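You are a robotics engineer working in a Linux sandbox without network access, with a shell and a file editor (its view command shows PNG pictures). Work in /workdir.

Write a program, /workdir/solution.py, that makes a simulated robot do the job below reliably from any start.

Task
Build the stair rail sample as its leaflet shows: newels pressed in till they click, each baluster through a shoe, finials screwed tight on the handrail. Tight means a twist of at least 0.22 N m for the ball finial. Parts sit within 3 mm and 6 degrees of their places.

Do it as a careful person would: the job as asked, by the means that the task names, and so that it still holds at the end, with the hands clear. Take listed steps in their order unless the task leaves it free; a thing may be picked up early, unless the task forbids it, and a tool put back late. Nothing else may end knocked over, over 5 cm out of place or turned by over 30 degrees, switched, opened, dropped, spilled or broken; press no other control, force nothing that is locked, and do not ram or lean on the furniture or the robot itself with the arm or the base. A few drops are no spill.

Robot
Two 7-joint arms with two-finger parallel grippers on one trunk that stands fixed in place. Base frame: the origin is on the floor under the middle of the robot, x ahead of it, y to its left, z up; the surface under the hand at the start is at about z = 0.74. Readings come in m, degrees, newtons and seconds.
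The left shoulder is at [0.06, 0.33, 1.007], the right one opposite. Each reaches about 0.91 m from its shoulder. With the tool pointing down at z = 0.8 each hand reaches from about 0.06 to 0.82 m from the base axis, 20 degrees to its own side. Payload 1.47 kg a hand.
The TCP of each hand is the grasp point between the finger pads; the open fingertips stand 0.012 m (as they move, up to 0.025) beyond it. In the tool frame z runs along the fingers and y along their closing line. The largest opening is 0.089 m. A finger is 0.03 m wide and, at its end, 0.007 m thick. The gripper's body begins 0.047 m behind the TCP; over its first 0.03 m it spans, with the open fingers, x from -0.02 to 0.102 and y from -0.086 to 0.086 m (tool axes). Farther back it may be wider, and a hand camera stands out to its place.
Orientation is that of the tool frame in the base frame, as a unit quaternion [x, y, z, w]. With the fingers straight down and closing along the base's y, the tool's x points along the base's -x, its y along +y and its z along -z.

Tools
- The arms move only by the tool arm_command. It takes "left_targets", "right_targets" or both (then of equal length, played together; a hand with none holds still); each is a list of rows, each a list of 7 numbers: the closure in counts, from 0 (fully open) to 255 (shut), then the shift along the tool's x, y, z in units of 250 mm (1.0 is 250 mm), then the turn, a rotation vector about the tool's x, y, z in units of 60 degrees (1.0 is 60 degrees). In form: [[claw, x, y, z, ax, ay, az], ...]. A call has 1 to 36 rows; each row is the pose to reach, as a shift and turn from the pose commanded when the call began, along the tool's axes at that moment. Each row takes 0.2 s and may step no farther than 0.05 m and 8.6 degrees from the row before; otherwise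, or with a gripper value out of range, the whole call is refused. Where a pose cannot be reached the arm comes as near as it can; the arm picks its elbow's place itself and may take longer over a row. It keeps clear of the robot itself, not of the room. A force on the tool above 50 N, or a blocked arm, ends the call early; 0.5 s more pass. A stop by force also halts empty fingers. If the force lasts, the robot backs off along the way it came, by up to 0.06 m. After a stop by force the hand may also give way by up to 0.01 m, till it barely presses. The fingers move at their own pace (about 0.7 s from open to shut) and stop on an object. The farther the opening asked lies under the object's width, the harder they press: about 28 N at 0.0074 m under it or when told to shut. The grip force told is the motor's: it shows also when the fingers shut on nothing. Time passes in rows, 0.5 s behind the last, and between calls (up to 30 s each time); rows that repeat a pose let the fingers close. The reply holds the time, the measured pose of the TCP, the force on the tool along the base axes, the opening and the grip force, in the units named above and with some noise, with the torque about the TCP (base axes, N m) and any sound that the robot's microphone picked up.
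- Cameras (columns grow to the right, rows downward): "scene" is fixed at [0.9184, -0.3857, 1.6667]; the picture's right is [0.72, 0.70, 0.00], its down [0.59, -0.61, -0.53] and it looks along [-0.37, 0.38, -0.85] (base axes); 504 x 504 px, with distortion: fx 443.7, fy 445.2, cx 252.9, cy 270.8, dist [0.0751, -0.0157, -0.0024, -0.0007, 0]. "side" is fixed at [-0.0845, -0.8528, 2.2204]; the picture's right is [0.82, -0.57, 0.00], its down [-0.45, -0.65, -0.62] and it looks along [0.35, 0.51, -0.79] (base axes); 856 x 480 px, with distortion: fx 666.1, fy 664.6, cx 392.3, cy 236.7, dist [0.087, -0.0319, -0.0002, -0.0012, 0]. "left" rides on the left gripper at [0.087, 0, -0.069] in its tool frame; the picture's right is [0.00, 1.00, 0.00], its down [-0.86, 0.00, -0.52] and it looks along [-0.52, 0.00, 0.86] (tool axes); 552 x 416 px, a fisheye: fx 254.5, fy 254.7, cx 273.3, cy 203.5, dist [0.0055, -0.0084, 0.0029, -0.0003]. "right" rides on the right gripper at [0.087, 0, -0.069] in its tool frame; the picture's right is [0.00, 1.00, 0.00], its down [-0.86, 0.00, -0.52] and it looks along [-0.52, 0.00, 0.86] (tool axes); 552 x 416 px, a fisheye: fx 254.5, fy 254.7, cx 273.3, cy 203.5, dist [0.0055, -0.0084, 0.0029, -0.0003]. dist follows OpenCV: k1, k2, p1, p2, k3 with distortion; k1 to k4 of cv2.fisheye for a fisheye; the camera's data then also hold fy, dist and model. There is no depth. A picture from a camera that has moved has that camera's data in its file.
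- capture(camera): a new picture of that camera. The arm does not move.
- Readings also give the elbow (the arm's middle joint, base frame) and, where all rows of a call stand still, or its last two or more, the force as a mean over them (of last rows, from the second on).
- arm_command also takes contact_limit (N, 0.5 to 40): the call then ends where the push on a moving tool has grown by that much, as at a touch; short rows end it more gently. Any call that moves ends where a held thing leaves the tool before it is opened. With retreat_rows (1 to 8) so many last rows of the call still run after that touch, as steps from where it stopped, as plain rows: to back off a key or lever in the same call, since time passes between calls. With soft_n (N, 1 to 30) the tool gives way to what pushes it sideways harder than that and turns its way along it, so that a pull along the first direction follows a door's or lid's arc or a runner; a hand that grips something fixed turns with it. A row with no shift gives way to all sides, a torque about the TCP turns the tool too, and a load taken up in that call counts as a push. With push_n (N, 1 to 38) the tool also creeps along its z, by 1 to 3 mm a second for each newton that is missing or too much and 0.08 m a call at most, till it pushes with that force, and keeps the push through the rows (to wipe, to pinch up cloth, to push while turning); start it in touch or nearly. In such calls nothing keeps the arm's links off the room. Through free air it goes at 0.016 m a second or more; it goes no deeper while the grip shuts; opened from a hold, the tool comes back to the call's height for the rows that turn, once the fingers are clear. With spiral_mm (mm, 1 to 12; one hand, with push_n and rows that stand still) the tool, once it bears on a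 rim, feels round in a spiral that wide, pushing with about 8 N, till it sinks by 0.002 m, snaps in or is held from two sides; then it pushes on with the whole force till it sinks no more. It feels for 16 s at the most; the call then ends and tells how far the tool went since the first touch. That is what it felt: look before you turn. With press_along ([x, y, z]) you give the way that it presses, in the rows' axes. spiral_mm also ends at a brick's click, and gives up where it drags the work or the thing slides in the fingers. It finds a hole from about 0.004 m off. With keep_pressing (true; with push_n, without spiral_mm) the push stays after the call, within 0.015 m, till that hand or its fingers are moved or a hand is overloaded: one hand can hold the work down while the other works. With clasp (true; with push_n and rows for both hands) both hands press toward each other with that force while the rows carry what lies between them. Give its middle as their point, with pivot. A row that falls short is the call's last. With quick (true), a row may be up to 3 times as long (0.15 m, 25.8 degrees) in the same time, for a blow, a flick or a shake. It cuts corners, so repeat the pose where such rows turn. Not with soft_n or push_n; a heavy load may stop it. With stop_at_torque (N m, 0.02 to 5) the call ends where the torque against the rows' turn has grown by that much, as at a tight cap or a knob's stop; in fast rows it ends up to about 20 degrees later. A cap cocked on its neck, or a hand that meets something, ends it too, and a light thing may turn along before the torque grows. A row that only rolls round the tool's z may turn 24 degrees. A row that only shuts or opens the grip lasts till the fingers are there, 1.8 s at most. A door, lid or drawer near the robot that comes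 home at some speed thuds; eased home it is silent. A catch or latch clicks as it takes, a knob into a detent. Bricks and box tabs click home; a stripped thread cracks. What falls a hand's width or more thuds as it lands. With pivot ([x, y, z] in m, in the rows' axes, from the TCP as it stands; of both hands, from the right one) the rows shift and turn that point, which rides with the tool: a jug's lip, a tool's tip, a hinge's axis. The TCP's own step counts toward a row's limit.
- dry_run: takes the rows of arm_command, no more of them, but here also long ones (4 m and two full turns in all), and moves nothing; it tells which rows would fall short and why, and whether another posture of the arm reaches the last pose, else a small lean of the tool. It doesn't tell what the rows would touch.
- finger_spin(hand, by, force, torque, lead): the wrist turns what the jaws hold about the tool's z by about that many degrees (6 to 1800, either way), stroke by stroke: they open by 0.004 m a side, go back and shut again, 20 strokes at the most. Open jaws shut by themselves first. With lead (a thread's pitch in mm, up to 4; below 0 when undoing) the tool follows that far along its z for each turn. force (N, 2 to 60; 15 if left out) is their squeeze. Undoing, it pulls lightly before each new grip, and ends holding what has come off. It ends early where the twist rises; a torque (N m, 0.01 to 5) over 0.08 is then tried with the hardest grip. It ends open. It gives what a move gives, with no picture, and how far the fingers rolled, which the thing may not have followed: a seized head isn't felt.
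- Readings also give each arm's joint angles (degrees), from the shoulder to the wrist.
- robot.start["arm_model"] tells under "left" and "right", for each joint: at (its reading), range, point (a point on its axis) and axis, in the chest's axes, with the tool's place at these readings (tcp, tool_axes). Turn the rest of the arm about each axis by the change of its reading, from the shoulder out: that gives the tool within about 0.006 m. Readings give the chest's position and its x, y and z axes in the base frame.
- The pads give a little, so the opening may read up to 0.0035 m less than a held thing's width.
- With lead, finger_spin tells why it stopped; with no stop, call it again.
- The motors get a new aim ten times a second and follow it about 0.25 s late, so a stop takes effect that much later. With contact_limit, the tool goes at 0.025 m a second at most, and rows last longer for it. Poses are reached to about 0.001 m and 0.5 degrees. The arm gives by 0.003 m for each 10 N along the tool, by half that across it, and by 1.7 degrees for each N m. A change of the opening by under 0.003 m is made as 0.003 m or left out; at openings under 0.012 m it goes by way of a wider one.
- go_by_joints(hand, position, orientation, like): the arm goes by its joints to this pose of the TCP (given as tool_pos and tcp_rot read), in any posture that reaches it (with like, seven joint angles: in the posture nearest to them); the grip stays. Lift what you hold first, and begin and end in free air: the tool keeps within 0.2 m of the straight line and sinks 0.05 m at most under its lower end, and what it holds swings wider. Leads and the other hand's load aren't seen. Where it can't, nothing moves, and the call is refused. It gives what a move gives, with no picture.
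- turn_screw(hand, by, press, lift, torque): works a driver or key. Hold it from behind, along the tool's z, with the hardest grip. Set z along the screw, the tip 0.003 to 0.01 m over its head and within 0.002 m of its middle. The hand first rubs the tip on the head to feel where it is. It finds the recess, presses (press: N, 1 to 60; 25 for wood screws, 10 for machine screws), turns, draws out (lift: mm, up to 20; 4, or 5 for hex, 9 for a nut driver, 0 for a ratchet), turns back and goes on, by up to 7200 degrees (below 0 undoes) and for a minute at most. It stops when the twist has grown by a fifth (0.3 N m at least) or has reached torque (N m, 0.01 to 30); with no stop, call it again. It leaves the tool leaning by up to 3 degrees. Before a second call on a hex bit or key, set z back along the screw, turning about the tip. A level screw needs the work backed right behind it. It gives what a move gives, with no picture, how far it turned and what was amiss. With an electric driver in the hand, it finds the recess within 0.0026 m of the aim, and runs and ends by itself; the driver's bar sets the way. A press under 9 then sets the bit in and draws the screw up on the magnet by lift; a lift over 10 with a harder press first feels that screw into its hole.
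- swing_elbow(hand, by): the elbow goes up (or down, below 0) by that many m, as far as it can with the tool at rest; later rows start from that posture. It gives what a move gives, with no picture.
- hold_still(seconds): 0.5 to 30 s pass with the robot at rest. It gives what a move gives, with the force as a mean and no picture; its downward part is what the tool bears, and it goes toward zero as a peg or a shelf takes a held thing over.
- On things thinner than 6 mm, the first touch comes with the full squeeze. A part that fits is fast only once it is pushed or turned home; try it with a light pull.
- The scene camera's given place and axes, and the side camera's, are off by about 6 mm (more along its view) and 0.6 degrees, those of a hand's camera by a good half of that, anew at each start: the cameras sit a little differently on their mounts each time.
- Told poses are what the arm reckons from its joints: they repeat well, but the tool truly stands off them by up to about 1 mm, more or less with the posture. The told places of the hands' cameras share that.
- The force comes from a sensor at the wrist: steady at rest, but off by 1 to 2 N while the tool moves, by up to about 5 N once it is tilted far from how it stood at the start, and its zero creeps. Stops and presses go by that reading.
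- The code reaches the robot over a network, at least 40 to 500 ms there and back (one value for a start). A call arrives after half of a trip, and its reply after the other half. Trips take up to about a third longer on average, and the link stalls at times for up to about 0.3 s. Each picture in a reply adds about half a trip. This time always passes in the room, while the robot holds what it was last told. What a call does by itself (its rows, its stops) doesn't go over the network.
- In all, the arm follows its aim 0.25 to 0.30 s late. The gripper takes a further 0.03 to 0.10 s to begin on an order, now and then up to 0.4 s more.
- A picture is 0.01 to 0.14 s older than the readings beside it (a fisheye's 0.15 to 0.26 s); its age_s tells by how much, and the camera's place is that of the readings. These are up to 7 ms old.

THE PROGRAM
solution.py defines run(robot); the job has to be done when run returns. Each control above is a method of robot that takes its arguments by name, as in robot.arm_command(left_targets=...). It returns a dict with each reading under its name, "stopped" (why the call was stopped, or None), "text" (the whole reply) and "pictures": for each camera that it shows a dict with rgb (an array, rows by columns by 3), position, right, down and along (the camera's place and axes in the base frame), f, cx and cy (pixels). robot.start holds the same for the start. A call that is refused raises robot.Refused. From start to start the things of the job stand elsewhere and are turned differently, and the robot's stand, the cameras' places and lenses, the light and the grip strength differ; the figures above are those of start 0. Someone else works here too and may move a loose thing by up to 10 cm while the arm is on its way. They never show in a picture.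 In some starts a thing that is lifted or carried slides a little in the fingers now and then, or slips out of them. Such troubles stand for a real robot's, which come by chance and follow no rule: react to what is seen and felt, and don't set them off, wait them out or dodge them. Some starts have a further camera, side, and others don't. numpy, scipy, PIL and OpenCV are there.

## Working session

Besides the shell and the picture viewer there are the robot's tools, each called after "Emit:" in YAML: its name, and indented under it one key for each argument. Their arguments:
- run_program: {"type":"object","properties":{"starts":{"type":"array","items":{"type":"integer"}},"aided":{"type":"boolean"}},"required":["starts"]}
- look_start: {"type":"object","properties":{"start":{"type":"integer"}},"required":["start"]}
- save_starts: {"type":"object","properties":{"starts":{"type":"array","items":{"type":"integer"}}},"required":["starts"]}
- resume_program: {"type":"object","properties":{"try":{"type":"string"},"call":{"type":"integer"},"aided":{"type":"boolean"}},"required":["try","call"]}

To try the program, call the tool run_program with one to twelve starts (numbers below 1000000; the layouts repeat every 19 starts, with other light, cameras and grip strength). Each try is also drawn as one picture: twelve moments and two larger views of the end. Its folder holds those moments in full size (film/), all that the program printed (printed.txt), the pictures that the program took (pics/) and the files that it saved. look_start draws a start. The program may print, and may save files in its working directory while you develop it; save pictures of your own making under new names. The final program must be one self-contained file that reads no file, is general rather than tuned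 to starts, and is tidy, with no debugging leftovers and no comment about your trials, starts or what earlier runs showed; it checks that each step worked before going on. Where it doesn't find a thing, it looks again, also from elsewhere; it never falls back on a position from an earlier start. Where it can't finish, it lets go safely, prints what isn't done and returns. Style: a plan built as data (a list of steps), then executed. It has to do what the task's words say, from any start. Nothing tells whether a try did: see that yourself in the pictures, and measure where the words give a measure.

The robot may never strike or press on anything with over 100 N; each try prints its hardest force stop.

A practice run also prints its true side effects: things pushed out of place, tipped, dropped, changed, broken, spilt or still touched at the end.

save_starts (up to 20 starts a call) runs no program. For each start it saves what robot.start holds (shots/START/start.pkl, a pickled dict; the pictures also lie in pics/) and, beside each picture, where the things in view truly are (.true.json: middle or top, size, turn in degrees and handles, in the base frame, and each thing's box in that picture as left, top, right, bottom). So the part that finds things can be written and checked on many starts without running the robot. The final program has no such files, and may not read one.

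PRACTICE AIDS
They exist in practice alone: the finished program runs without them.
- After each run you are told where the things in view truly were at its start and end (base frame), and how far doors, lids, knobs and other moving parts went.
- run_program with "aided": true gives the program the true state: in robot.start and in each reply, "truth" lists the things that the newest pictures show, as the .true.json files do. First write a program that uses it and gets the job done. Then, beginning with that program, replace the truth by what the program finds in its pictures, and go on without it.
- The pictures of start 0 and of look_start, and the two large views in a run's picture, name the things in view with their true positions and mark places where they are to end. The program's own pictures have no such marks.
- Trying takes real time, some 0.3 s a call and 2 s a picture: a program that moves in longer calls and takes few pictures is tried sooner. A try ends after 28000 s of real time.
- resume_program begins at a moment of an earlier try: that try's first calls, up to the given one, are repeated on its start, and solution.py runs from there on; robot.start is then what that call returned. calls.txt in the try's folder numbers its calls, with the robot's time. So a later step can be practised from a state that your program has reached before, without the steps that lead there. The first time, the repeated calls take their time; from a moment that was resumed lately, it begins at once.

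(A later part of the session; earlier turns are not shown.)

```bash
cd /workdir; cat src/50_plan.py src/60_hand.py src/70_work.py
```

```text
# ---------------------------------------------------------------- planning grasps and paths

FURNITURE = box_table([(200, 1600, -900, 900, 600, TABLE / MM), (-120, 180, -480, 480, 600, 765),
                       (-100, 30, -50, 50, 600, 1700), (1060, 1600, -900, 900, 600, 1000),
                       (0, 1600, 860, 1000, 600, 1700), (0, 1600, -1000, -860, 600, 1700)])
COLUMNS = box_table([(-10, 130, y - 70, y + 70, 740, 1080) for y in (-330, 330)])


class Handling:
    """How a shape is gripped (across its y, on patches x0, x1, z0, z1 in mm) and how it goes into its seat.

    heart is where the pads had best be and need the least area they cover. entry is the length of the way
    into the seat, hover the height over that for a last look, and slide what it goes by its own weight.
    """

    def __init__(self, shape, width, patches, heart, need, entry, hover=15, slide=0, leans=range(-180, 180, 5)):
        self.shape, self.width, self.entry, self.slide = shape, width * MM, entry * MM, slide * MM
        self.hover = (entry + hover) * MM
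        self.sides = np.array(shape.alike()[::max(1, shape.turns // 12)])
        self.groups = [self._group(lean, patch, heart, need) for lean in leans for patch in patches]

    def _group(self, lean, patch, heart, need):
        """The grasps on one patch at one lean with their costs, the best first."""
        (x0, x1, z0, z1), tip = patch, finger_tip(self.width) / MM
        spots = np.stack(np.meshgrid(np.linspace(x0, x1, 15), 0, np.linspace(z0, z1, 15)), -1).reshape(-1, 3)
        centred = tool_pose(np.clip([heart[0], 0, heart[1]], spots.min(0), spots.max(0)), 0, lean)
        offsets = np.stack(np.meshgrid([-16, -8, 0, 8, 16], 0, np.arange(-tip - 8, 15, 1.5)), -1).reshape(-1, 3)
        x, _, z = np.moveaxis(carry(inverse(centred), spots) - offsets[:, None], -1, 0)
        touched = (np.abs(x) < 14) & (z < tip - 1) & (z > tip - 36)
        area = touched.mean(1) * (x1 - x0) * (z1 - z0) + 1e-9
        off = np.linalg.norm((touched @ spots)[:, ::2] / (touched.sum(1)[:, None] + 1e-9) - heart, axis=1)
        costs = 1.5 * need / area + off / 60 + np.abs(offsets[:, 0]) / 40 + np.abs(offsets[:, 2] + 5) / 100
        order = np.argsort(costs)
        order = order[area[order] > need]
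        grasps = np.tile(centred, (len(order), 1, 1))
        grasps[:, :3, 3] = carry(centred, offsets[order]) * MM
        return grasps, costs[order]


UPRIGHT = range(-60, 61, 5)
ON_NEWEL = dict(width=42, heart=(0, 158), need=330, entry=22)
ON_BALUSTER = dict(width=12.7, patches=[(-6, 6, 152, 182), (-6, 6, 40, 78)], heart=(0, 168), need=150, entry=62)
ON_SKIRT = dict(width=59, patches=[(-29, 29, 0, 17.5)], heart=(0, 9), need=70, entry=211, hover=12, slide=20)
HANDLING = {handling.shape: handling for handling in [
    Handling(SHOE_RAIL, 46, [(-14, 14, 0, 16)], (0, 8), 150, 15, leans=UPRIGHT),
    Handling(HANDRAIL, 50, [(-14, 14, 9, 33)], (0, 20), 330, 53, leans=UPRIGHT),
    Handling(SHOE, 32, [(-16, 16, 0, 9.5)], (0, 5), 45, 0, hover=25),
    Handling(TWISTED, **ON_BALUSTER), Handling(KNUCKLE, **ON_BALUSTER),
    Handling(WHITE_NEWEL, patches=[(-21, 21, 135, 178), (-21, 21, 85, 125), (-21, 21, 25, 62)], **ON_NEWEL),
    Handling(OAK_NEWEL, patches=[(-21, 21, 148, 178), (-21, 21, 25, 62)], **ON_NEWEL),
    Handling(WHITE_SKIRT, **ON_SKIRT), Handling(OAK_SKIRT, **ON_SKIRT),
    Handling(FINIAL, 35, [(-4, 4, 30.4, 38.4)], (0, 34.4), 55, 13)]}


def room_of(parts, *more):
    return joined([FURNITURE, COLUMNS, *more, *(placed(part.pose, part.shape.boxes) for part in parts)])


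def hand_gaps(tools, opening, room, far=0.02):
    """The least gap of the fingers and of the rest of the hand to the room, for each tool pose."""
    poses, halves = box_table(gripper_rows(opening))
    found = gaps(tools[:, None] @ poses, halves, room, far)
    return found[:, :4].min(1), found[:, 4:].min(1)


def near(room, point, radius):
    local = np.einsum("ri,rij->rj", point - room[0][:, :3, 3], room[0][:, :3, :3])
    keep = np.linalg.norm(np.maximum(np.abs(local) - room[1], 0), axis=1) < radius
    return room[0][keep], room[1][keep]


def lean_of(tools):
    """Radians by which tools lean away from pointing straight down."""
    return np.arccos(np.clip(-tools[..., 2, 2], -1, 1))


class Site:
    """A pose of a part where it is taken or left; rise is its straight way up from there.

    The ways to hold it are keyed (side, group). most_lean (degrees) limits how the hand may stand.
    """

    def __init__(self, shape, pose, others, rise, most_lean=91):
        self.handling, self.pose, self.rise = HANDLING[shape], pose, rise
        self.around, self.room = room_of(others), room_of([*others, Part("", shape, pose)])
        self.close = near(self.room, carry(pose, shape.middle), 0.35)
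        groups = [g for g, (grasps, _) in enumerate(self.handling.groups) if len(grasps)]
        firsts = (pose @ self.handling.sides)[:, None] @ np.array([self.handling.groups[g][0][0] for g in groups])
        usable = (lean_of(firsts) < np.radians(most_lean)) & (np.abs(firsts[..., 2, 1]) < 0.2)
        self.keys, self.firsts = [(side, groups[k]) for side, k in np.argwhere(usable)], firsts[usable]
        self._reach, self._crowding = {}, {}

    def reach(self, arm):
        """{key: (posture, cost)} of the ways to hold it that the arm reaches."""
        if arm not in self._reach:
            postures, strains = arm.chain.postures(self.firsts) if self.keys else ([], np.zeros(0))
            costs = strains + 0.35 * lean_of(self.firsts) ** 2
            self._reach[arm] = {key: found for key, found in zip(self.keys, zip(postures, costs)) if found[1] < np.inf}
        return self._reach[arm]

    def tools(self, key):
        return self.pose @ self.handling.sides[key[0]] @ self.handling.groups[key[1]][0]

    def crowding(self, key):
        """For each grasp of a key: what its lack of room costs, and the opening with which to come and go."""
        if key not in self._crowding:
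            tools, width = self.tools(key), self.handling.width
            costs, openings = np.full(len(tools), np.inf), np.zeros(len(tools))
            shut = hand_gaps(tools, width, near(self.around, tools[0, :3, 3], 0.12), 0.004)[0]
            for play, penalty in ((0.005, 0), (0.0025, 0.7)):
                tried = np.flatnonzero(np.isinf(costs) & (shut > 0.0014))
                fingers, body = hand_gaps(tools[tried], width + 2 * play, self.close)
                fingers = np.minimum(fingers, shut[tried])
                cost = penalty + 2 * np.exp(-np.maximum(body, 0) / 0.005) + np.exp(-np.maximum(fingers, 0) / 0.001)
                costs[tried] = np.where((fingers > 0.0014) & (body > 0.004), cost, np.inf)
                openings[tried] = width + 2 * play
            self._crowding[key] = costs, openings
        return self._crowding[key]

    def visit(self, arm, key, grasp):
        """The ways of the empty and of the laden hand at a grasp, or None where they are not clear."""
        tool, opening = self.tools(key)[grasp], self.crowding(key)[1][grasp]
        joints, arrived = arm.chain.solve(tool, self.reach(arm)[key][0], limits=Chain.EASY)
        lifted = line(tool, shift(z=self.rise) @ tool)
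        laden = arm.sweep(joints[0], lifted, self.handling.width, self.around) if arrived[0] else None
        for back, up in [] if laden is None else [(0.07, 0), (0.05, 0.04), (0.02, 0.06), (0.045, 0)]:
            outside = shift(z=up) @ tool @ shift(z=-back)
            empty = arm.sweep(joints[0], line(tool, outside, 0.01), opening, self.room)
            if empty is not None and arm.clearance(empty[-1:], opening, self.room) > 0.007:
                return Visit(self.pose, tool, opening, Stop(outside, empty[-1]), Stop(lifted[-1], laden[-1]))
        return None


Stop = namedtuple("Stop", "tool joints")
Visit = namedtuple("Visit", "pose tool opening outside raised")
Move = namedtuple("Move", "arm take leave cost")


def best_move(arms, here, there, below=np.inf):
    """The cheapest move of one hand between two sites, or None; leave.pose is the part's pose at its end."""
    handling, ranked, best, blocked = here.handling, [], None, set()
    for arm in arms:
        ends = {}
        for key, found in there.reach(arm).items() if here.reach(arm) else []:
            ends.setdefault(key[1], []).append((key, *found))
        for key, (first, cost) in here.reach(arm).items():
            ranked += [(cost + more + 0.1 * np.abs(first - last).max(), arm, key, end)
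                       for end, last, more in ends.get(key[1], [])]
    ranked.sort(key=lambda item: item[0] + handling.groups[item[2][1]][1][0])
    for cost, arm, key, end in ranked:
        own = handling.groups[key[1]][1]
        if cost + own[0] > below - 0.15:
            break
        if (here, arm, key) in blocked or (there, arm, end) in blocked or np.isinf(here.crowding(key)[0]).all():
            continue
        costs = cost + own + here.crowding(key)[0] + there.crowding(end)[0]
        grasp = costs.argmin()
        if costs[grasp] < below:
            take = here.visit(arm, key, grasp)
            leave = take and there.visit(arm, end, grasp)
            if leave:
                pose = there.pose @ handling.sides[end[0]] @ inverse(handling.sides[key[0]])
                best, below = Move(arm, take, leave._replace(pose=pose), costs[grasp]), costs[grasp]
            else:
                blocked.add((there, arm, end) if take else (here, arm, key))
    return best

# ---------------------------------------------------------------- moving the hands

class Trouble(Exception):
    """Something did not go as planned; a fresh look and another try may mend it."""


WIDEST = 0.0889


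class Hand(Arm):
    """An arm at work: sends its moves, keeps its readings and takes its pictures."""

    def __init__(self, robot, name):
        super().__init__(name, robot.start)
        self.robot, self.side = robot, 1 if name == "left" else -1
        self.claw, self.mount, self.colour, self.held, self.grip = 0, np.eye(4), None, None, None
        self.note(robot.start)
        self.camera = inverse(self.tool) @ told_pose(robot.start["pictures"][name])

    def note(self, reply):
        def reading(key):
            return reply[f"{self.name}_{key}"]
        self.tool = frame(Rotation.from_quat(reading("tcp_rot")).as_matrix(), reading("tool_pos"))
        self.joints, self.opening = np.radians(reading("joint angles")), reading("grip_width")
        self.force, self.torque = np.array(reading("force")), np.array(reading("wrist_torque"))
        self.stopped, self.text = reply.get("stopped"), reply.get("text", "")
        if self.held:
            self.held.pose = self.tool @ self.grip

    def play(self, poses, rest=0, **options):
        """Runs through the poses, a row each, and tells whether it came to the end."""
        poses, start = [*poses, *[poses[-1]] * rest], self.tool
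        for first in range(0, len(poses), 36):
            steps = inverse(start) @ np.array(poses[first:first + 36])
            rows = np.c_[np.full(len(steps), self.claw), steps[:, :3, 3] / 0.25,
                         Rotation.from_matrix(steps[:, :3, :3]).as_rotvec(degrees=True) / 60]
            self.note(self.robot.arm_command(**{self.name + "_targets": rows.tolist()}, **options))
            if self.stopped:
                return False
            start = start @ steps[-1]
        return True

    def move(self, pose, step=0.015, rest=0, **options):
        return self.play(line(self.tool, pose, step), rest, **options)

    def press(self, newtons, rows=3, **options):
        """Pushes straight down where the hand stands."""
        return self.play([self.tool] * rows, push_n=newtons, press_along=(-self.tool[2, :3]).tolist(), **options)

    def open_to(self, opening):
        claw = int(np.clip(round(255 * (1 - opening / WIDEST)), 0, 255))
        if claw != self.claw:
            self.claw = claw
            self.play([self.tool])

    def wait(self, seconds=0.5):
        self.note(self.robot.hold_still(seconds=seconds))

    def go(self, tool, joints):
        """One leg in joint space, halved where it bows far out; where it is refused, the same way in rows."""
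        way = np.linspace(self.joints, joints, 11)
        tools = self.chain.forward(way)[0]
        places = tools[:, :3, 3]
        if np.linalg.norm(places - np.linspace(*places[[0, -1]], 11), axis=1).max() > 0.16 \
                or places[:, 2].min() < places[[0, -1], 2].min() - 0.035:
            self.go(tools[5], way[5])
            return self.go(tool, joints)
        try:
            self.note(self.robot.go_by_joints(
                hand=self.name, position=tool[:3, 3].tolist(),
                orientation=Rotation.from_matrix(tool[:3, :3]).as_quat().tolist(), like=np.degrees(joints).tolist()))
        except self.robot.Refused:
            self.play([*self.chain.forward(self.between(self.joints, joints, 0.025))[0][1:-1], tool])
        if self.stopped or distance(self.tool, tool) > 0.008:
            raise Trouble(f"the {self.name} hand did not get through: {self.stopped}")

    def travel(self, stop, room):
        load = self.held and placed(self.grip, self.held.shape.boxes)
        corners = self.route(stop.joints, self.opening, room, load)
        if corners is None:
            raise Trouble(f"no clear way for the {self.name} hand")
        for joints in corners[1:-1]:
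            self.go(self.chain.forward(joints)[0][0], joints)
        self.go(*stop)

    def look(self):
        self.wait()
        picture = self.robot.capture(camera=self.name)["pictures"][self.name]
        self.tool = told_pose(picture) @ inverse(self.camera)
        if self.held:
            self.held.pose = self.tool @ self.grip
        return View(picture, self.tool, self.opening, self.mount, self.colour)

# ---------------------------------------------------------------- the work

SURVEY = [(0.60, 0.36, 20), (0.66, 0.28, 90), (0.45, 0.30, 90), (0.58, 0.10, 180),
          (0.62, 0.42, 180), (0.66, 0.35, 270), (0.55, 0.12, 270), (0.45, 0.42, 270)]


def seat_at(x, z):
    return shift(x * MM, 0, z * MM)


class Workshop:
    """The two hands and what they know of the things on the table."""

    def __init__(self, robot):
        self.hands = [Hand(robot, name) for name in HANDS]
        self.parts = []

    def named(self, name):
        return [part for part in self.parts if part.name == name]

    def without(self, *parts):
        return [part for part in self.parts if part not in parts]

    def other(self, hand):
        return self.hands[hand is self.hands[0]]

    def stop_at(self, hand, tool):
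        joints, strain = hand.chain.postures(tool[None])
        return Stop(tool, joints[0]) if np.isfinite(strain[0]) else None

    def travel(self, hand, stop):
        hand.travel(stop, room_of(self.without(hand.held), self.other(hand).boxes()))

    def park(self, hand):
        tool = tool_pose((0.30, 0.5 * hand.side, 1.1), 180)
        if distance(hand.tool, tool) > 0.02:
            self.travel(hand, self.stop_at(hand, tool))

    def survey(self):
        views = []
        for hand in self.hands:
            self.park(self.other(hand))
            own = []
            for x, y, yaw in SURVEY:
                hand.go(*self.stop_at(hand, tool_pose((x, y * hand.side, 1.04), yaw * hand.side)))
                own.append(hand.look())
            hand.colour = np.median([view.table_colour() for view in own], 0)
            for view in own:
                view.balance(hand.colour)
            hand.mount, _ = calibrate(own)
            views += own
        find_kit(views, self.parts)

    def refit(self, part, views, free, pivot=None, search=True):
        others = self.without(part)
        pose = fit(part.shape, part.pose, views, free, others, pivot, search)
        return pose, support(part.shape, pose, views, others)[0]

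    def settle_base(self, views):
        base = self.named("base")[0]
        base.pose, _ = self.refit(base, views, on_table(2.5, 0.7))
        for part in self.parts:
            if part.seat is not None:
                part.pose = base.pose @ part.seat

    def take(self, hand, part, visit):
        grasp = inverse(visit.pose) @ visit.tool
        self.park(self.other(hand))
        hand.open_to(visit.opening)
        self.travel(hand, visit.outside)
        part.pose, share = self.refit(part, [hand.look()], on_table(2.5, 2.5))
        tool = part.pose @ grasp
        hand.move(tool @ inverse(visit.tool) @ visit.outside.tool)
        if not hand.move(tool, 0.004, contact_limit=8):
            raise Trouble(f"the hand met something on its way to the {part.name}")
        hand.open_to(0)
        if abs(hand.opening - HANDLING[part.shape].width + 0.001) > 0.003:
            raise Trouble(f"the {part.name} is not in the hand")
        part.pose, share = self.refit(part, [hand.look()], on_table(1.5, 2), search=False)
        hand.held, hand.grip = part, inverse(hand.tool) @ part.pose
        hand.move(visit.raised.tool @ inverse(visit.tool) @ hand.tool, 0.01)

    def measure_grip(self, hand, views):
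        part = hand.held
        part.pose, share = self.refit(part, views, freedom((1.5, 0.4, 1.5), (0.5, 2, 0.5), hand.tool[:3, :3]),
                                      hand.tool[:3, 3])
        hand.grip = inverse(hand.tool) @ part.pose

    def release(self, hand, visit):
        hand.held = None
        hand.open_to(visit.opening)
        hand.move(hand.tool @ inverse(visit.tool) @ visit.outside.tool, 0.01)

    def build_in(self, name, seat):
        base, move, chosen = self.named("base")[0], None, None
        for part in self.named(name):
            if part.seat is None:
                handling, others = HANDLING[part.shape], self.without(part)
                there = Site(part.shape, shift(z=handling.slide) @ base.pose @ seat, others,
                             handling.hover - handling.slide)
                found = best_move(self.hands, Site(part.shape, part.pose, others, 0.045), there,
                                  move.cost if move else np.inf)
                if found:
                    move, chosen = found, part
        if not move:
            raise Trouble(f"no way to move the {name}")
        hand, part, handling = move.arm, chosen, HANDLING[chosen.shape]
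        seat = shift(z=-handling.slide) @ inverse(base.pose) @ move.leave.pose
        self.take(hand, part, move.take)
        self.travel(hand, move.leave.raised)
        for height in (handling.hover, handling.entry + 0.005):
            views = [hand.look()]
            self.measure_grip(hand, views)
            self.settle_base(views)
            goal = base.pose @ seat @ inverse(hand.grip)
            hand.move(shift(z=height - 0.002) @ goal, 0.005)
        hand.move(shift(z=handling.slide - 0.002) @ goal, 0.002, contact_limit=6)
        if hand.tool[2, 3] - goal[2, 3] > handling.slide + 0.003:
            hand.press(12, spiral_mm=4)
        self.release(hand, move.leave)
        part.seat, part.pose = seat, base.pose @ seat
        self.refit(part, [hand.look()], freedom((1, 1, 3), (2, 2, 2)))
        return part


PLAN = [("shoe rail", 0, 32), *[("shoe", x, 48) for x in BALUSTER_HOLES],
        *[(kind + " baluster", x, 8) for kind, x in zip(("twisted", "knuckle", "knuckle", "twisted"), BALUSTER_HOLES)],
        ("white newel", -170, 10), ("oak newel", 170, 10)]


def run(robot):
    shop = Workshop(robot)
    shop.survey()
    for name, x, z in PLAN:
        shop.build_in(name, seat_at(x, z))
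```

```bash
cd /workdir; cat dev/log_hook.py dev/mkhook.py; head -c 1200 dev/cache_hook.py; echo; cat dev/t_route.py dev/t_close.py dev/S.py dev/lg.sh dev/rv.py; cat build.py; ls dev runs
```

```text
# dev only: logs every call, fit and picture
import pickle,time,traceback,re
_LOG=open('log.txt','w');_S={'n':0,'t':0,'truth':None,'shop':None}
np.set_printoptions(suppress=True,linewidth=200,precision=2)
def log(*a): print(f"[{_S['n']} {_S['t']:.0f}s]",*a,file=_LOG,flush=True)
class _Robot:
    def __init__(s,r): s._r=r; s.start=r.start; s.Refused=r.Refused; s.pics=0
    def __getattr__(s,name):
        f=getattr(s._r,name)
        def call(**kw):
            try: r=f(**kw)
            except s.Refused as e: log('REFUSED',name,e); raise
            _S['n']+=1; _S['t']=r.get('time_s',_S['t'])
            if name=='capture':
                s.pics+=1; _S['pic']=r['pictures'][kw['camera']]; _S['truth']=r.get('truth'); return r
            if name=='hold_still' and kw['seconds']<=0.5: return r
            h=kw.get('hand') or ('left' if 'left_targets' in kw else 'right')
            opt={k:v for k,v in kw.items() if k not in('hand','left_targets','right_targets','position','orientation','like','press_along')}
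            extra=[l for l in r['text'].splitlines() if not re.match(r'(time_s|left_|right_|chest|truth)',l)]
            if name=='dry_run': log(name,r['text']); return r
            rows=kw.get(h+'_targets')
            info=f"{len(rows)}r c{rows[-1][0]:.0f} d{np.array(rows[-1][1:4])*250} a{np.linalg.norm(rows[-1][4:])*60:.1f}" if rows else ''
            if name=='go_by_joints': info=f"dJ{np.abs(np.array(r[h+'_joint angles'])-kw['like']).max():.0f} J{np.round(r[h+'_joint angles']).astype(int)}"
            log(name[:3],h[0],info,opt or '','p',np.array(r[h+'_tool_pos'])*1000,'F',r[h+'_force'],'w',r[h+'_grip_width'],'STOP '+str(r['stopped']) if r['stopped'] else '',*extra)
            return r
        return call
_look=Hand.look
def _look2(self):
    v=_look(self);shop=_S['shop'];v.n=_S['n']
    pic={k:x for k,x in _S['pic'].items()}
    pic['rgb']=cv2.imencode('.png',np.asarray(pic['rgb'],np.uint8))[1]
    pickle.dump(dict(pic=pic,hand=self.name,tool=self.tool,opening=self.opening,mount=self.mount,colour=self.colour,truth=_S['truth'],joints=[h.joints for h in shop.hands],
        parts=[(p.name,p.pose,p.seat,p is self.held) for p in shop.parts]),open(f"v{_S['n']:04d}.pkl",'wb'))
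    log('look',self.name[0]);return v
Hand.look=_look2
def _truth(part,pose):
    T=[t for t in _S['truth'] or [] if part.name.split()[-1] in t['name'].split()[-1:]]
    if not T: return ''
    m=carry(pose,part.shape.middle);t=min(T,key=lambda t:np.linalg.norm(m-t['centre']))
    yaw=np.degrees(np.arctan2(pose[1,0],pose[0,0]))
    return f"vs truth {(m-t['centre'])*1000} yaw {(yaw-t['yaw']+45)%90-45:.1f} tilt {np.degrees(np.arccos(np.clip(pose[2,2],-1,1))):.1f}/{t['tilt']}"
_refit=Workshop.refit
def _refit2(self,part,views,free,*a,**k):
    before=part.pose;pose,share=_refit(self,part,views,free,*a,**k)
    log('   fit',part.name,'moved',(carry(pose,part.shape.middle)-carry(before,part.shape.middle))*1000,f'{angle_between(pose,before):.1f}deg share {share:.2f}',_truth(part,pose))
    return pose,share
Workshop.refit=_refit2
def _trace(cls,name):
    f=getattr(cls,name)
    def g(self,*a,**k):
        log('==',name,*[getattr(x,'name',x) for x in a if isinstance(x,(str,Part,Hand))]);t=time.process_time()
        try: return f(self,*a,**k)
        except Trouble as e: log('TROUBLE in',name,e); raise
    setattr(cls,name,g)
for _n in TRACE if 'TRACE' in globals() else ('build_in','take','release','park'):
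    if hasattr(Workshop,_n): _trace(Workshop,_n)
_init=Workshop.__init__
def _init2(self,robot): _init(self,robot); _S['shop']=self
Workshop.__init__=_init2
_run=run
def run(robot):
    try: _run(_Robot(robot))
    except Exception as e: log(traceback.format_exc()); print('EXC',repr(e))
    log('end cpu',time.process_time())
# writes dev/cache_hook.py: cached survey results for starts 0..18 (dev only)
import sys;sys.path.insert(0,'/workdir/dev')
from t_close import *
out={}
for s in range(19):
    st=pickle.load(open(f'/workdir/shots/{s}/start.pkl','rb'));cal=pickle.load(open(f'/workdir/sv/cal{s}.pkl','rb'))
    key=str(np.round(st['pictures']['scene']['position'],3).tolist())+str(st['left_tool_pos'])
    out[key]=(s,[(np.round(cal[h][0],6)[:3].tolist(),np.round(cal[h][1],4).tolist()) for h in 'LR'],[(p.name,np.round(p.pose,5)[:3].tolist()) for p in found(s)])
open('/workdir/dev/cache_hook.py','w').write('CACHE='+repr(out)+'''
def _cached(self):
    st=self.hands[0].robot.start
    key=str(np.round(st['pictures']['scene']['position'],3).tolist())+str(st['left_tool_pos'])
    if key not in CACHE: return _real_survey(self)
    s,cal,parts=CACHE[key]
    sh={n:x for n,x,_ in KIT}; sh.update({'twisted baluster':TWISTED,'knuckle baluster':KNUCKLE})
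    full=lambda m:frame(squared(np.array(m)[:,:3]),np.array(m)[:,3])
    for h,(m,c) in zip(self.hands,cal): h.mount,h.colour=full(m),np.array(c)
    self.parts+=[Part(n,sh[n],full(p)) for n,p in parts]
_real_survey=Workshop.survey; Workshop.survey=_cached
''')
print(len(out))
CACHE={'[0.918, -0.386, 1.667][0.423, 0.1867, 1.0313]': (0, [([[0.999972, -0.007511, -0.000697, -0.002119], [0.007512, 0.999971, 0.0012, 0.002471], [0.000688, -0.001205, 0.999999, 0.003267]], [1.0814000368118286, 1.0055999755859375, 0.9133999943733215]), ([[0.999964, -0.002052, -0.008245, -0.000691], [0.002043, 0.999997, -0.001121, -0.003688], [0.008247, 0.001104, 0.999965, -0.007345]], [1.0815000534057617, 1.0047999620437622, 0.9140999913215637])], [('base', [[0.03688, 0.99932, 0.0, 0.56477], [-0.99932, 0.03688, 0.0, 0.08735], [0.0, 0.0, 1.0, 0.74]]), ('leaflet', [[0.04265, 0.99909, 0.0, 0.80394], [-0.99909, 0.04265, 0.0, 0.16746], [0.0, 0.0, 1.0, 0.74]]), ('handrail', [[0.00024, -1.0, 0.0, 0.44725], [1.0, 0.00024, 0.0, 0.05255], [0.0, 0.0, 1.0, 0.74]]), ('shoe rail', [[0.28433, -0.95873, 0.0, 0.70811], [0.95873, 0.28433, 0.0, 0.12213], [0.0, 0.0, 1.0, 0.74]]), ('newel stand', [[1.0, 0.00103, 0.0, 0.62437], [-0.00103, 1.0, 0.0, 0.36455], [0.0, 0.0, 1.0, 0.74]]), ('oak newel', [[-0.0, -0.57217, -0.82013, 0.77429], [0.0, -0.82013, 0.57217, 0.51107], [-1.0, 0.0, 0.0, 0.761]]), ('rack', [[-0.99224, -0.12434, 0.0, 0.57463], [0.12434, -0.99224, 0.0, -0.23567], [0.0, 0.0, 1.0, 0.74]]), (
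# offline: a fake robot that only does kinematics, to test planning and routes
import sys;sys.path.insert(0,'/workdir/dev')
from t_close import *
class Fake:
    class Refused(Exception): pass
    def __init__(s,n):
        s.start=pickle.load(open(f'/workdir/shots/{n}/start.pkl','rb'));s.arms={h:Arm(h,s.start) for h in HANDS};s.t=0;s.legs=0;s.w={h:0.0889 for h in HANDS};s.shop=None
    def reply(s):
        r={'stopped':None,'text':''}
        for h,a in s.arms.items():
            T=a.chain.forward(a.joints)[0][0]
            r.update({h+'_tool_pos':T[:3,3],h+'_tcp_rot':Rotation.from_matrix(T[:3,:3]).as_quat(),h+'_joint angles':np.degrees(a.joints),h+'_grip_width':s.w[h],h+'_force':[0,0,0],h+'_wrist_torque':[0,0,0]})
        return r
    def hold_still(s,seconds): s.t+=seconds+.8; return s.reply()
    def go_by_joints(s,hand,position,orientation,like):
        a=s.arms[hand];q,ok=a.chain.solve(frame(Rotation.from_quat(orientation).as_matrix(),position),np.radians(like));assert ok[0]
        P=a.chain.forward(np.linspace(a.joints,q[0],30))[0][:,:3,3];d=unit(P[-1]-P[0]);off=np.linalg.norm(np.cross(P-P[0],d),axis=1).max();sink=min(P[0,2],P[-1,2])-P[:,2].min()
        if off>0.19 or sink>0.045: print('   wide leg',round(off,2),round(sink,3))
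        s.t+=1.2+np.degrees(np.abs(q[0]-a.joints).max())/60;s.legs+=1;a.joints=q[0];return s.reply()
    def arm_command(s,**k):
        h='left' if 'left_targets' in k else 'right';a=s.arms[h];rows=np.array(k[h+'_targets']);T=a.chain.forward(a.joints)[0][0]
        q=a.chain.follow(a.joints,[T@frame(Rotation.from_rotvec(r[4:]*60,degrees=True).as_matrix(),r[1:4]*.25) for r in rows])
        if q is None: print('   falls short')
        else: a.joints=q[-1]
        s.t+=len(rows)*.2+.8;s.w[h]=0.0889*(1-rows[-1,0]/255)
        if rows[-1,0]==255:
            p=min([p for p in s.shop.parts if p.shape in HANDLING],key=lambda p:gaps(T[None],np.full(3,1e-4),placed(p.pose,p.shape.boxes),.1)[0]);s.w[h]=HANDLING[p.shape].width-.001
        return s.reply()
def fake_shop(n):
    r=Fake(n);shop=Workshop(r);r.shop=shop;shop.parts=found(n);return r,shop
Hand.look=lambda s:s.wait()
Workshop.refit=lambda s,part,*a,**k:(part.pose,0.7)
if __name__=='__main__':
  for n in map(int,sys.argv[1:]):
    r,shop=fake_shop(n);t=time.time()
    for name,x,z in PLAN:
        try: shop.build_in(name,seat_at(x,z))
        except Trouble as e:
            print('  ',name,e)
            for h in shop.hands: h.held=None
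            p=[p for p in shop.named(name) if p.seat is None][0];p.seat=seat_at(x,z);p.pose=shop.parts[0].pose@p.seat
    print(n,'sim',round(r.t),'legs',r.legs,'cpu',round(time.time()-t),flush=True)
import sys;sys.path.insert(0,'/workdir/dev')
from dr import *
from t_find import ORDER,yaw_of
SH={n:s for n,s,_ in ORDER}
def found(s): return [Part(n,SH[n],p) for n,p in pickle.load(open(f'/workdir/sv/found{s}.pkl','rb'))]
_c={}
def close(s,name):
    if s not in _c: _c[s]=pickle.load(open(f'/workdir/sv/cal{s}.pkl','rb'))
    f=f'/workdir/runs/005_start{s}/{name}.pkl';h=load_view(f).hand[0].upper()
    return load_view(f,*_c[s][h][:2])
def show(s,pname,names,idx=0,scale=3,crop=(600,450),gam=1,free=None,pose=None):
    P=found(s);part=[p for p in P if p.name==pname][idx];oth=[p for p in P if p is not part and p.name!='rack'];ims=[]
    vs=[close(s,n) for n in names]
    p0=part.pose if pose is None else pose
    for v in vs:
        p=fit(part.shape,p0,[v],on_table(3,3) if free is None else free,oth)
        print(pname,v.name[-12:],np.round((p[:3,3]-p0[:3,3])*1000,1),round(angle_between(p,p0),1),np.round(support(part.shape,p,[v],oth),2))
        ims.append(draw(v,[(part.shape,p)],scale,crop,oth,gam))
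    return ims
# from S import * : everything in src, plus loaders for saved data
import glob,pickle,time,sys,os
for _f in sorted(glob.glob('/workdir/src/*.py')): exec(compile(open(_f).read(),_f,'exec'))
np.set_printoptions(suppress=True,linewidth=200,precision=4)
def load_view(f,mount=np.eye(4),colour=None):
    d=pickle.load(open(f,'rb')); o=np.array(d['pic']['position'])
    h=min(HANDS,key=lambda h:np.linalg.norm(o-d['cmd'][h][0]))
    v=View(d['pic'],frame(d['cmd'][h][1],d['cmd'][h][0]),d['last'][h+'_grip_width'],mount,colour); v.hand=h; v.name=f
    return v
def survey(s,fresh=False):
    f=f'/workdir/sv/cal{s}.pkl'; out=[]
    cal=pickle.load(open(f,'rb')) if os.path.exists(f) and not fresh else {}
    for h in 'LR':
        vs=[load_view(f'/workdir/sv/{s}/{h}{k}.pkl',*cal.get(h,(np.eye(4),None))[:2]) for k in range(8)]
        if h not in cal:
            col=np.median([v.table_colour() for v in vs],0)
            for v in vs: v.balance(col)
            m,e=calibrate(vs); cal[h]=(m,col,e)
            pickle.dump(cal,open(f,'wb'))
        out+=vs
    return out,cal
#!/bin/bash
# lg.sh run start from to : compact log between call numbers
awk -v a=$3 -v b=$4 '{n=substr($1,2)+0; if ($1 ~ /^\[[0-9]/ && n>=a && n<=b) print}' /workdir/runs/$1_start$2/log.txt | grep -v '\] look' | sed -E 's/ (left|right) joints allow a turn about the tool.s z of: \[[^]]*\]//; s/stopped in row ([0-9]+) \((left|right) hand\): the force on the tool changed by as much as was asked.*/touch@\1/; s/  +/ /g; s/\[ /[/g' | cut -c1-${5:-220}
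# views saved by log_hook
import sys;sys.path.insert(0,'/workdir/dev')
from dr import *
SH={n:x for n,x,_ in KIT}; SH.update({'twisted baluster':TWISTED,'knuckle baluster':KNUCKLE})
def rv(run,s,n):
    d=pickle.load(open(f'/workdir/runs/{run:03d}_start{s}/v{n:04d}.pkl','rb'));pic=dict(d['pic']);pic['rgb']=cv2.imdecode(pic['rgb'],1)
    v=View(pic,d['tool'],d['opening'],d['mount'],d['colour']);v.d=d;v.parts=[];v.held=None
    for name,pose,seat,held in d['parts']:
        p=Part(name,SH[name],pose);p.seat=seat;v.parts.append(p)
        if held: v.held=p
    return v
def nums(run,s): return sorted(int(f[-8:-4]) for f in glob.glob(f'/workdir/runs/{run:03d}_start{s}/v0*.pkl')+glob.glob(f'/workdir/runs/{run:03d}_start{s}/v1*.pkl'))
def over(v,parts=None,scale=2,box=None,gam=0.6,dots=True):
    im=cv2.resize((255*(np.clip(v.rgb[...,::-1],0,255)/255)**gam).astype(np.uint8),None,fx=scale,fy=scale,interpolation=cv2.INTER_CUBIC)
    for p in (v.parts if parts is None else parts) if dots else []:
        o=Outline(p.shape,p.pose,v,[q for q in v.parts if q is not p],3)
        for q,k in zip(o.pixels,o.kind if o.count else []): cv2.circle(im,tuple(np.round(((q+.5)*scale-.5)*4).astype(int)),4,COL[k],-1,cv2.LINE_AA,2)
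    if box: x0,y0,x1,y1=[int(k*scale) for k in box];im=im[y0:y1,x0:x1]
    return im
if __name__=='__main__':
    # rv.py scale box|- dots run:start:n ...
    sc=float(sys.argv[1]);box=None if sys.argv[2]=='-' else tuple(map(int,sys.argv[2].split(',')));ims=[]
    for a in sys.argv[4:]:
        v=rv(*map(int,a.split(':')))
        for dots in {'0':[False],'1':[True],'2':[False,True]}[sys.argv[3]]:
            im=np.ascontiguousarray(over(v,None,sc,box,dots=dots));cv2.putText(im,a,(3,14),0,0.5,(0,0,255),1);ims.append(im)
    sheet(ims,max(1,min(len(ims),1900//ims[0].shape[1])))
import glob,sys
# build.py [devfile] : concatenates src/*.py (+ a dev hook file) into solution.py
src=''.join(open(f).read() for f in sorted(glob.glob('/workdir/src/*.py'))).rstrip()+'\n'
def text(): return src
if __name__=='__main__':
    extra=''.join('\n\n'+open(f).read() for f in sys.argv[1:])
    open('/workdir/solution.py','w').write(src+extra)
    print(len(src.splitlines()),'lines')
dev:
S.py
b1.py
base0.py
cache_hook.py
calib_test.py
cam.py
dr.py
ed.py
inhand.py
k0.py
kin0.py
lg.sh
log_hook.py
maps.py
meas.py
mkhook.py
rv.py
t_bias.py
t_cal.py
t_close.py
t_dims.py
t_find.py
t_grip.py
t_plan.py
t_route.py
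x_ctrl.py

runs:
002_start0
003_start0
004_start0
004_start14
004_start2
004_start5
005_start0
005_start14
005_start2
005_start5
006_start0
006_start1
006_start2
006_start3
006_start4
006_start5
006_start6
006_start7
006_start8
006_start9
007_start10
007_start11
007_start12
007_start13
007_start14
007_start15
007_start16
007_start17
007_start18
008_start1
008_start10
008_start3
008_start5
008_start6
008_start7
009_start1
009_start3
```

View /workdir/start0/pics/000_scene.png

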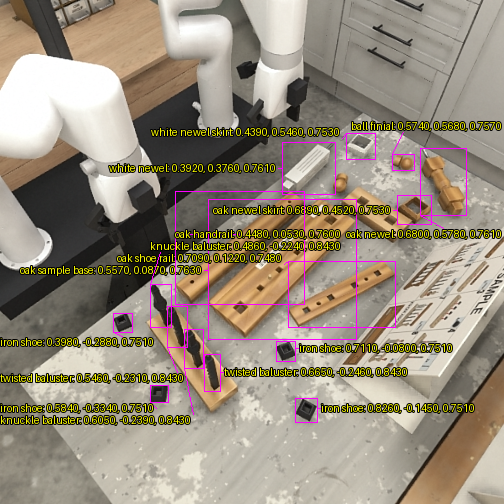

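```bash
cd /workdir; dev/lg.sh 008 1 0 60 200; tail -5 runs/008_start1/log.txt | cut -c1-250; cat dev/t_plan.py; cat dev/t_grip.py
```

```text
[0 0s] == build_in shoe rail
[0 0s] == take left shoe rail
[0 0s] == park right
[1 4s] go_ r dJ1 J[-34 -36 -1 127 -1 88 -35] p [299.8 -500.1 1099.7] F [0.2, -0.2, -0.5] w 0.0889 
[2 5s] arm l 1r c94 d[0. 0. 0.] a0.0 p [419.7 194.8 1076.2] F [0.0, 0.0, -0.5] w 0.056 
[3 8s] go_ l dJ1 J[21 46 1 71 -1 63 -71] p [676.4 83.6 837. ] F [0.0, -0.4, -0.5] w 0.056 
[5 10s] fit shoe rail moved [-0.06 -0.27 0. ] 0.2deg share 0.70 vs truth [0.14 -1.56 0. ] yaw -0.6 tilt 0.0/0
[6 12s] arm l 1r c94 d[-1.34 0.96 0.43] a0.3 p [675.1 86.4 836.6] F [0.4, -0.1, -0.3] w 0.056 
[7 16s] arm l 18r c94 d[1.8 -1.24 69.41] a0.3 {'contact_limit': 8} p [676.2 84. 767.5] F [-0.2, -0.1, -0.1] w 0.056 
[8 18s] arm l 1r c255 d[0. 0. 0.] a0.0 p [676. 84.1 767.4] F [-0.6, 0.2, 0.0] w 0.0458 
[10 20s] fit shoe rail moved [0.2 -0.13 0. ] 0.1deg share 0.50 vs truth [0.34 -0.7 0. ] yaw 0.3 tilt 0.0/0
[11 23s] arm l 5r c255 d[-0.05 0.01 -45. ] a0.0 p [676.1 83.9 812. ] F [0.0, -0.4, -1.8] w 0.0458 
[12 24s] go_ l dJ1 J[28 30 -1 96 1 54 -66] p [587.8 64.6 850.5] F [0.2, -0.4, -1.5] w 0.0458 
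[13 26s] go_ l dJ1 J[29 28 -1 103 0 49 -63] p [559.3 57.1 828.9] F [0.1, -0.3, -2.4] w 0.0458 
[15 27s] fit shoe rail moved [-0.04 0.86 -1.27] 0.5deg share 0.75 vs truth [0.7 -0.55 -1.51] yaw 0.3 tilt 0.7/0
[15 27s] fit base moved [0.06 0.99 0. ] 0.1deg share 0.75 vs truth [-0.2 0.6 0.5] yaw -0.4 tilt 0.0/0
[16 30s] arm l 1r c255 d[-0.12 0.06 0.47] a0.7 p [559.6 57.2 828.6] F [0.3, -0.2, -1.6] w 0.0458 
[18 31s] fit shoe rail moved [0.02 -0. -0.04] 0.2deg share 0.75 vs truth [0.91 -0.88 -0.97] yaw -0.2 tilt 0.3/0
[18 31s] fit base moved [0.14 -0.36 0. ] 0.0deg share 0.74 vs truth [-0.05 0.24 0.5 ] yaw -0.4 tilt 0.0/0
[19 34s] arm l 3r c255 d[0.05 0.11 10.03] a0.4 p [559.8 57.3 818.5] F [0.0, 0.1, -1.4] w 0.0458 
[20 37s] arm l 10r c255 d[1.28 -0.57 19.57] a0.4 {'contact_limit': 6} p [560. 56. 799.3] F [-0.9, 1.5, -0.7] w 0.0458 
[20 37s] == release left
[21 38s] arm l 1r c94 d[0. 0. 0.] a0.0 p [560.3 55.5 799. ] F [0.0, 0.0, -0.2] w 0.0563 
[22 41s] arm l 7r c94 d[0. 0. -70.] a0.0 p [559.8 56.5 869.8] F [-0.1, -0.3, -0.4] w 0.0563 
[24 42s] fit shoe rail moved [0.51 -1.23 -1.75] 0.8deg share 0.73 vs truth [0.46 -0.21 -1.75] yaw -0.6 tilt 0.7/0
[24 42s] == build_in shoe
[24 42s] == take right shoe
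[24 42s] == park left
[25 47s] go_ l dJ2 J[-34 -35 -1 127 -1 89 -34] p [299.5 499.8 1099.6] F [0.5, -0.2, -0.5] w 0.0563 
[26 49s] arm r 1r c135 d[0. 0. 0.] a0.0 p [299.9 -500.2 1099.8] F [-0.1, 0.3, -0.3] w 0.0423 
[27 53s] go_ r dJ2 J[-3 58 1 51 -1 72 -43] p [760.7 -355.1 837.2] F [0.1, 0.3, -0.3] w 0.0423 
[29 54s] fit shoe moved [0.76 -0.64 0. ] 0.2deg share 0.87 vs truth [-2.08 -0.7 0. ] yaw 0.1 tilt 0.0/0
[30 57s] arm r 1r c135 d[2.96 0.9 0.44] a0.3 p [763.7 -352.7 835.6] F [0.1, 0.3, -0.4] w 0.0423 
[31 62s] arm r 18r c135 d[-2.66 0.3 68.55] a0.1 {'contact_limit': 8} p [762.3 -354.8 767.8] F [-0.3, 0.0, -0.2] w 0.0423 
[32 64s] arm r 1r c255 d[0. 0. 0.] a0.0 p [762.4 -354.8 768.1] F [0.0, 0.0, 0.0] w 0.0318 
[34 66s] fit shoe moved [0.1 -0.22 0. ] 0.1deg share 0.89 vs truth [-1.97 -0.92 0. ] yaw 0.2 tilt 0.0/0
[35 68s] arm r 5r c255 d[0.03 -0.11 -45. ] a0.0 p [762.3 -355. 812.7] F [-0.1, 0.4, -0.8] w 0.0318 
[36 70s] go_ r dJ0 J[-3 58 2 39 -2 83 -44] p [762.2 -354.3 902.4] F [-0.4, 0.2, -0.9] w 0.0318 
[37 72s] go_ r dJ2 J[44 58 2 49 -2 73 -44] p [561.3 161. 839.9] F [0.3, -0.4, -0.6] w 0.0318 
[39 74s] fit shoe moved [0.01 -0.78 -0.8 ] 0.6deg share 0.43 vs truth [-1.04 -1.87 -0.51] yaw 0.4 tilt 0.8/0
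[39 74s] fit base moved [-1.66 -1.27 0. ] 0.2deg share 0.60 vs truth [-1.71 -1.03 0.5 ] yaw -0.2 tilt 0.0/0
[40 76s] arm r 1r c255 d[-0.67 -1.5 -0.49] a0.9 p [561.1 159.5 840.6] F [-0.1, -0.2, -0.8] w 0.0318 
[42 78s] fit shoe moved [-0.02 -0.47 -0.67] 0.8deg share 0.45 vs truth [-0.45 -2.17 -1.35] yaw -0.1 tilt 0.9/0
[42 78s] fit base moved [0.01 -0.16 0. ] 0.0deg share 0.62 vs truth [-1.7 -1.19 0.5 ] yaw -0.2 tilt 0.0/0
[43 80s] arm r 4r c255 d[-0.73 -0.02 19.65] a0.9 p [560.9 158.4 820.7] F [-0.1, 0.2, -0.9] w 0.0318 
[44 82s] arm r 3r c255 d[-0.67 -0.75 4.91] a0.5 {'contact_limit': 6} p [560.1 158.3 816.7] F [0.1, 0.2, 1.1] w 0.0318 
[44 82s] == release right
[45 84s] arm r 1r c135 d[0. 0. 0.] a0.0 p [560.4 157.9 815.6] F [0.3, 0.0, 0.0] w 0.042 
[46 86s] arm r 7r c135 d[0. 0. -70.] a0.0 p [560.3 156.4 885.7] F [0.1, -0.3, -0.5] w 0.042 
[48 88s] fit shoe moved [-0.52 -0.24 -1.59] 0.4deg share 0.78 vs truth [-1.04 -1.65 -1.59] yaw 0.5 tilt 0.3/0
[48 88s] == build_in shoe
[48 88s] == take right shoe
[48 88s] == park left
[49 93s] go_ r dJ0 J[10 19 0 84 0 77 -9] p [627.8 -234.3 1019.6] F [-0.2, 0.0, -0.2] w 0.042 
[50 95s] go_ r dJ6 J[2 8 -8 111 1 62 2] p [562.5 -380.6 948.2] F [-0.1, 0.1, 0.1] w 0.042 
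[51 98s] go_ r dJ2 J[-1 19 -2 116 1 46 17] p [577.2 -353.7 837.1] F [0.0, -0.1, 0.0] w 0.042 
[53 99s] fit shoe moved [-0.55 -0.39 0. ] 0.0deg share 0.90 vs truth [-2.29 -0.37 0. ] yaw 0.2 tilt 0.0/0
[54 101s] arm r 1r c135 d[1.94 0.07 0.22] a0.4 p [578.1 -355.5 837. ] F [-0.4, 0.1, -0.7] w 0.042 
[55 106s] arm r 18r c135 d[-2.25 -0.46 69.93] a0.5 {'contact_limit': 8} p [576.9 -354. 767.1] F [0.2, -0.2, -0.1] w 0.042 
[56 108s] arm r 1r c255 d[0. 0. 0.] a0.0 p [576.9 -354. 767.5] F [0.3, -0.4, -0.1] w 0.0318 
[58 109s] fit shoe moved [-0.3 -0.88 0. ] 0.2deg share 0.88 vs truth [-2.6 -0.25 0. ] yaw -0.1 tilt 0.0/0
[59 112s] arm r 5r c255 d[0.06 0.1 -45. ] a0.0 p [576.8 -354.2 812.5] F [0.1, 0.1, -0.8] w 0.0318 
[60 115s] go_ r dJ0 J[0 7 -3 94 0 78 18] p [575.8 -354.9 1052.4] F [-0.1, -0.3, -0.6] w 0.0318 
[265 565s] arm l 1r c106 d[0. 0. 0.] a0.0  p [ 553.4 -112.1  920.1] F [0.0, 0.4, -0.2] w 0.0514  left joints allow a turn about the tool's z of: [70.0, -340.0]
[266 568s] arm l 7r c106 d[  0.   0. -70.] a0.0  p [ 512.5 -110.7  971.4] F [-0.7, 0.3, -0.6] w 0.0514  left joints allow a turn about the tool's z of: [70.0, -290.0]
[268 569s] look l
[268 569s]    fit oak newel moved [ 0.47 -0.25  1.44] 0.1deg share 0.52 vs truth [ 0.87 -0.69 -0.06] yaw -0.4 tilt 0.0/0
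[268 569s] end cpu 22.860238379
import sys;sys.path.insert(0,'/workdir/dev')
from t_close import *
def seat(x,z): return shift(x*MM,0,z*MM)
STEPS=[('shoe rail',0,32)]+[('shoe',x,48) for x in BALUSTER_HOLES]+[(n+' baluster',x,8) for n,x in zip(('twisted','knuckle','knuckle','twisted'),BALUSTER_HOLES)]+[('white newel',-170,10),('oak newel',170,10),('white skirt',-170,32),('oak skirt',170,32),('handrail',0,190),('finial',-170,230),('finial',170,230)]
def lean(T): return int(round(np.degrees(np.arccos(np.clip(-T[2,2],-1,1)))*np.sign(T[2,0]+1e-9)))
if __name__=='__main__':
  for s in map(int,sys.argv[1:]):
    start=pickle.load(open(f'/workdir/shots/{s}/start.pkl','rb'));arms=[Arm(h,start) for h in HANDS]
    P=found(s);base=P[0];out=[];t0=time.time()
    for name,x,z in STEPS[:-2]:
        best=None;t=time.time();opts=[p for p in P if p.name==name and p.seat is None]
        for p in opts:
            h=HANDLING[p.shape];oth=[o for o in P if o is not p]
            m=best_move(arms,Site(p.shape,p.pose,oth,0.045),Site(p.shape,base.pose@seat(x,z)@shift(z=h.slide),oth,h.hover-h.slide),best[0].cost if best else np.inf)
            if m: best=(m,p)
        p=best[1] if best else opts[0]
        p.seat=seat(x,z);p.pose=base.pose@p.seat
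        out.append(f"{name[:2]}{name.split()[-1][0]}:"+(f"{best[0].arm.name[0]}{lean(best[0].take.tool)},{lean(best[0].leave.tool)}({best[0].cost:.1f})" if best else 'NONE'))
    print(s,*out,round(time.time()-t0),flush=True)
import sys;sys.path.insert(0,'/workdir/dev')
from rv import *
np.set_printoptions(precision=1)
CAMERA=frame(Rotation.from_euler('xyz',(-31.13,0,90),degrees=True).as_matrix(),(0.08665,0,-0.0693))
def fixed(run,s,n):
    v=rv(run,s,n);v.tool=v.told@inverse(CAMERA);v.free=v._free_pixels();return v
for s in map(int,sys.argv[1:]):
    prev=None;grip=None
    for n in nums(8,s):
        v=fixed(8,s,n)
        if v.held and grip is None:
            k=v.parts.index(v.held);p=prev.parts[k];oth=[q for q in prev.parts if q is not p]
            pose=fit(p.shape,p.pose,[prev],on_table(1.5,2),oth,search=False);grip=inverse(prev.tool)@pose
            out=[p.name,carry(grip,p.shape.middle)*1000,round(support(p.shape,pose,[prev],oth)[0],2)]
        if v.held:
            p=v.held;oth=[q for q in v.parts if q is not p];ax=v.tool[:3,:3];pv=carry(v.tool,(0,0,0.01));p0=v.tool@grip
            for fr,se in ((freedom((0.7,0.3,0.7),(0.3,0.5,0.3),ax),False),(freedom((4,0.3,4),(0.3,5,0.3),ax),True)):
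                p1=fit(p.shape,p0,[v],fr,oth,pv,se);out+=['|',(p1[:3,3]-p0[:3,3])@ax*1000,round(angle_between(p1,p0),1),round(support(p.shape,p1,[v],oth)[0],2)]
        elif grip is not None: print(s,n,*out);grip=None
        prev=v
```

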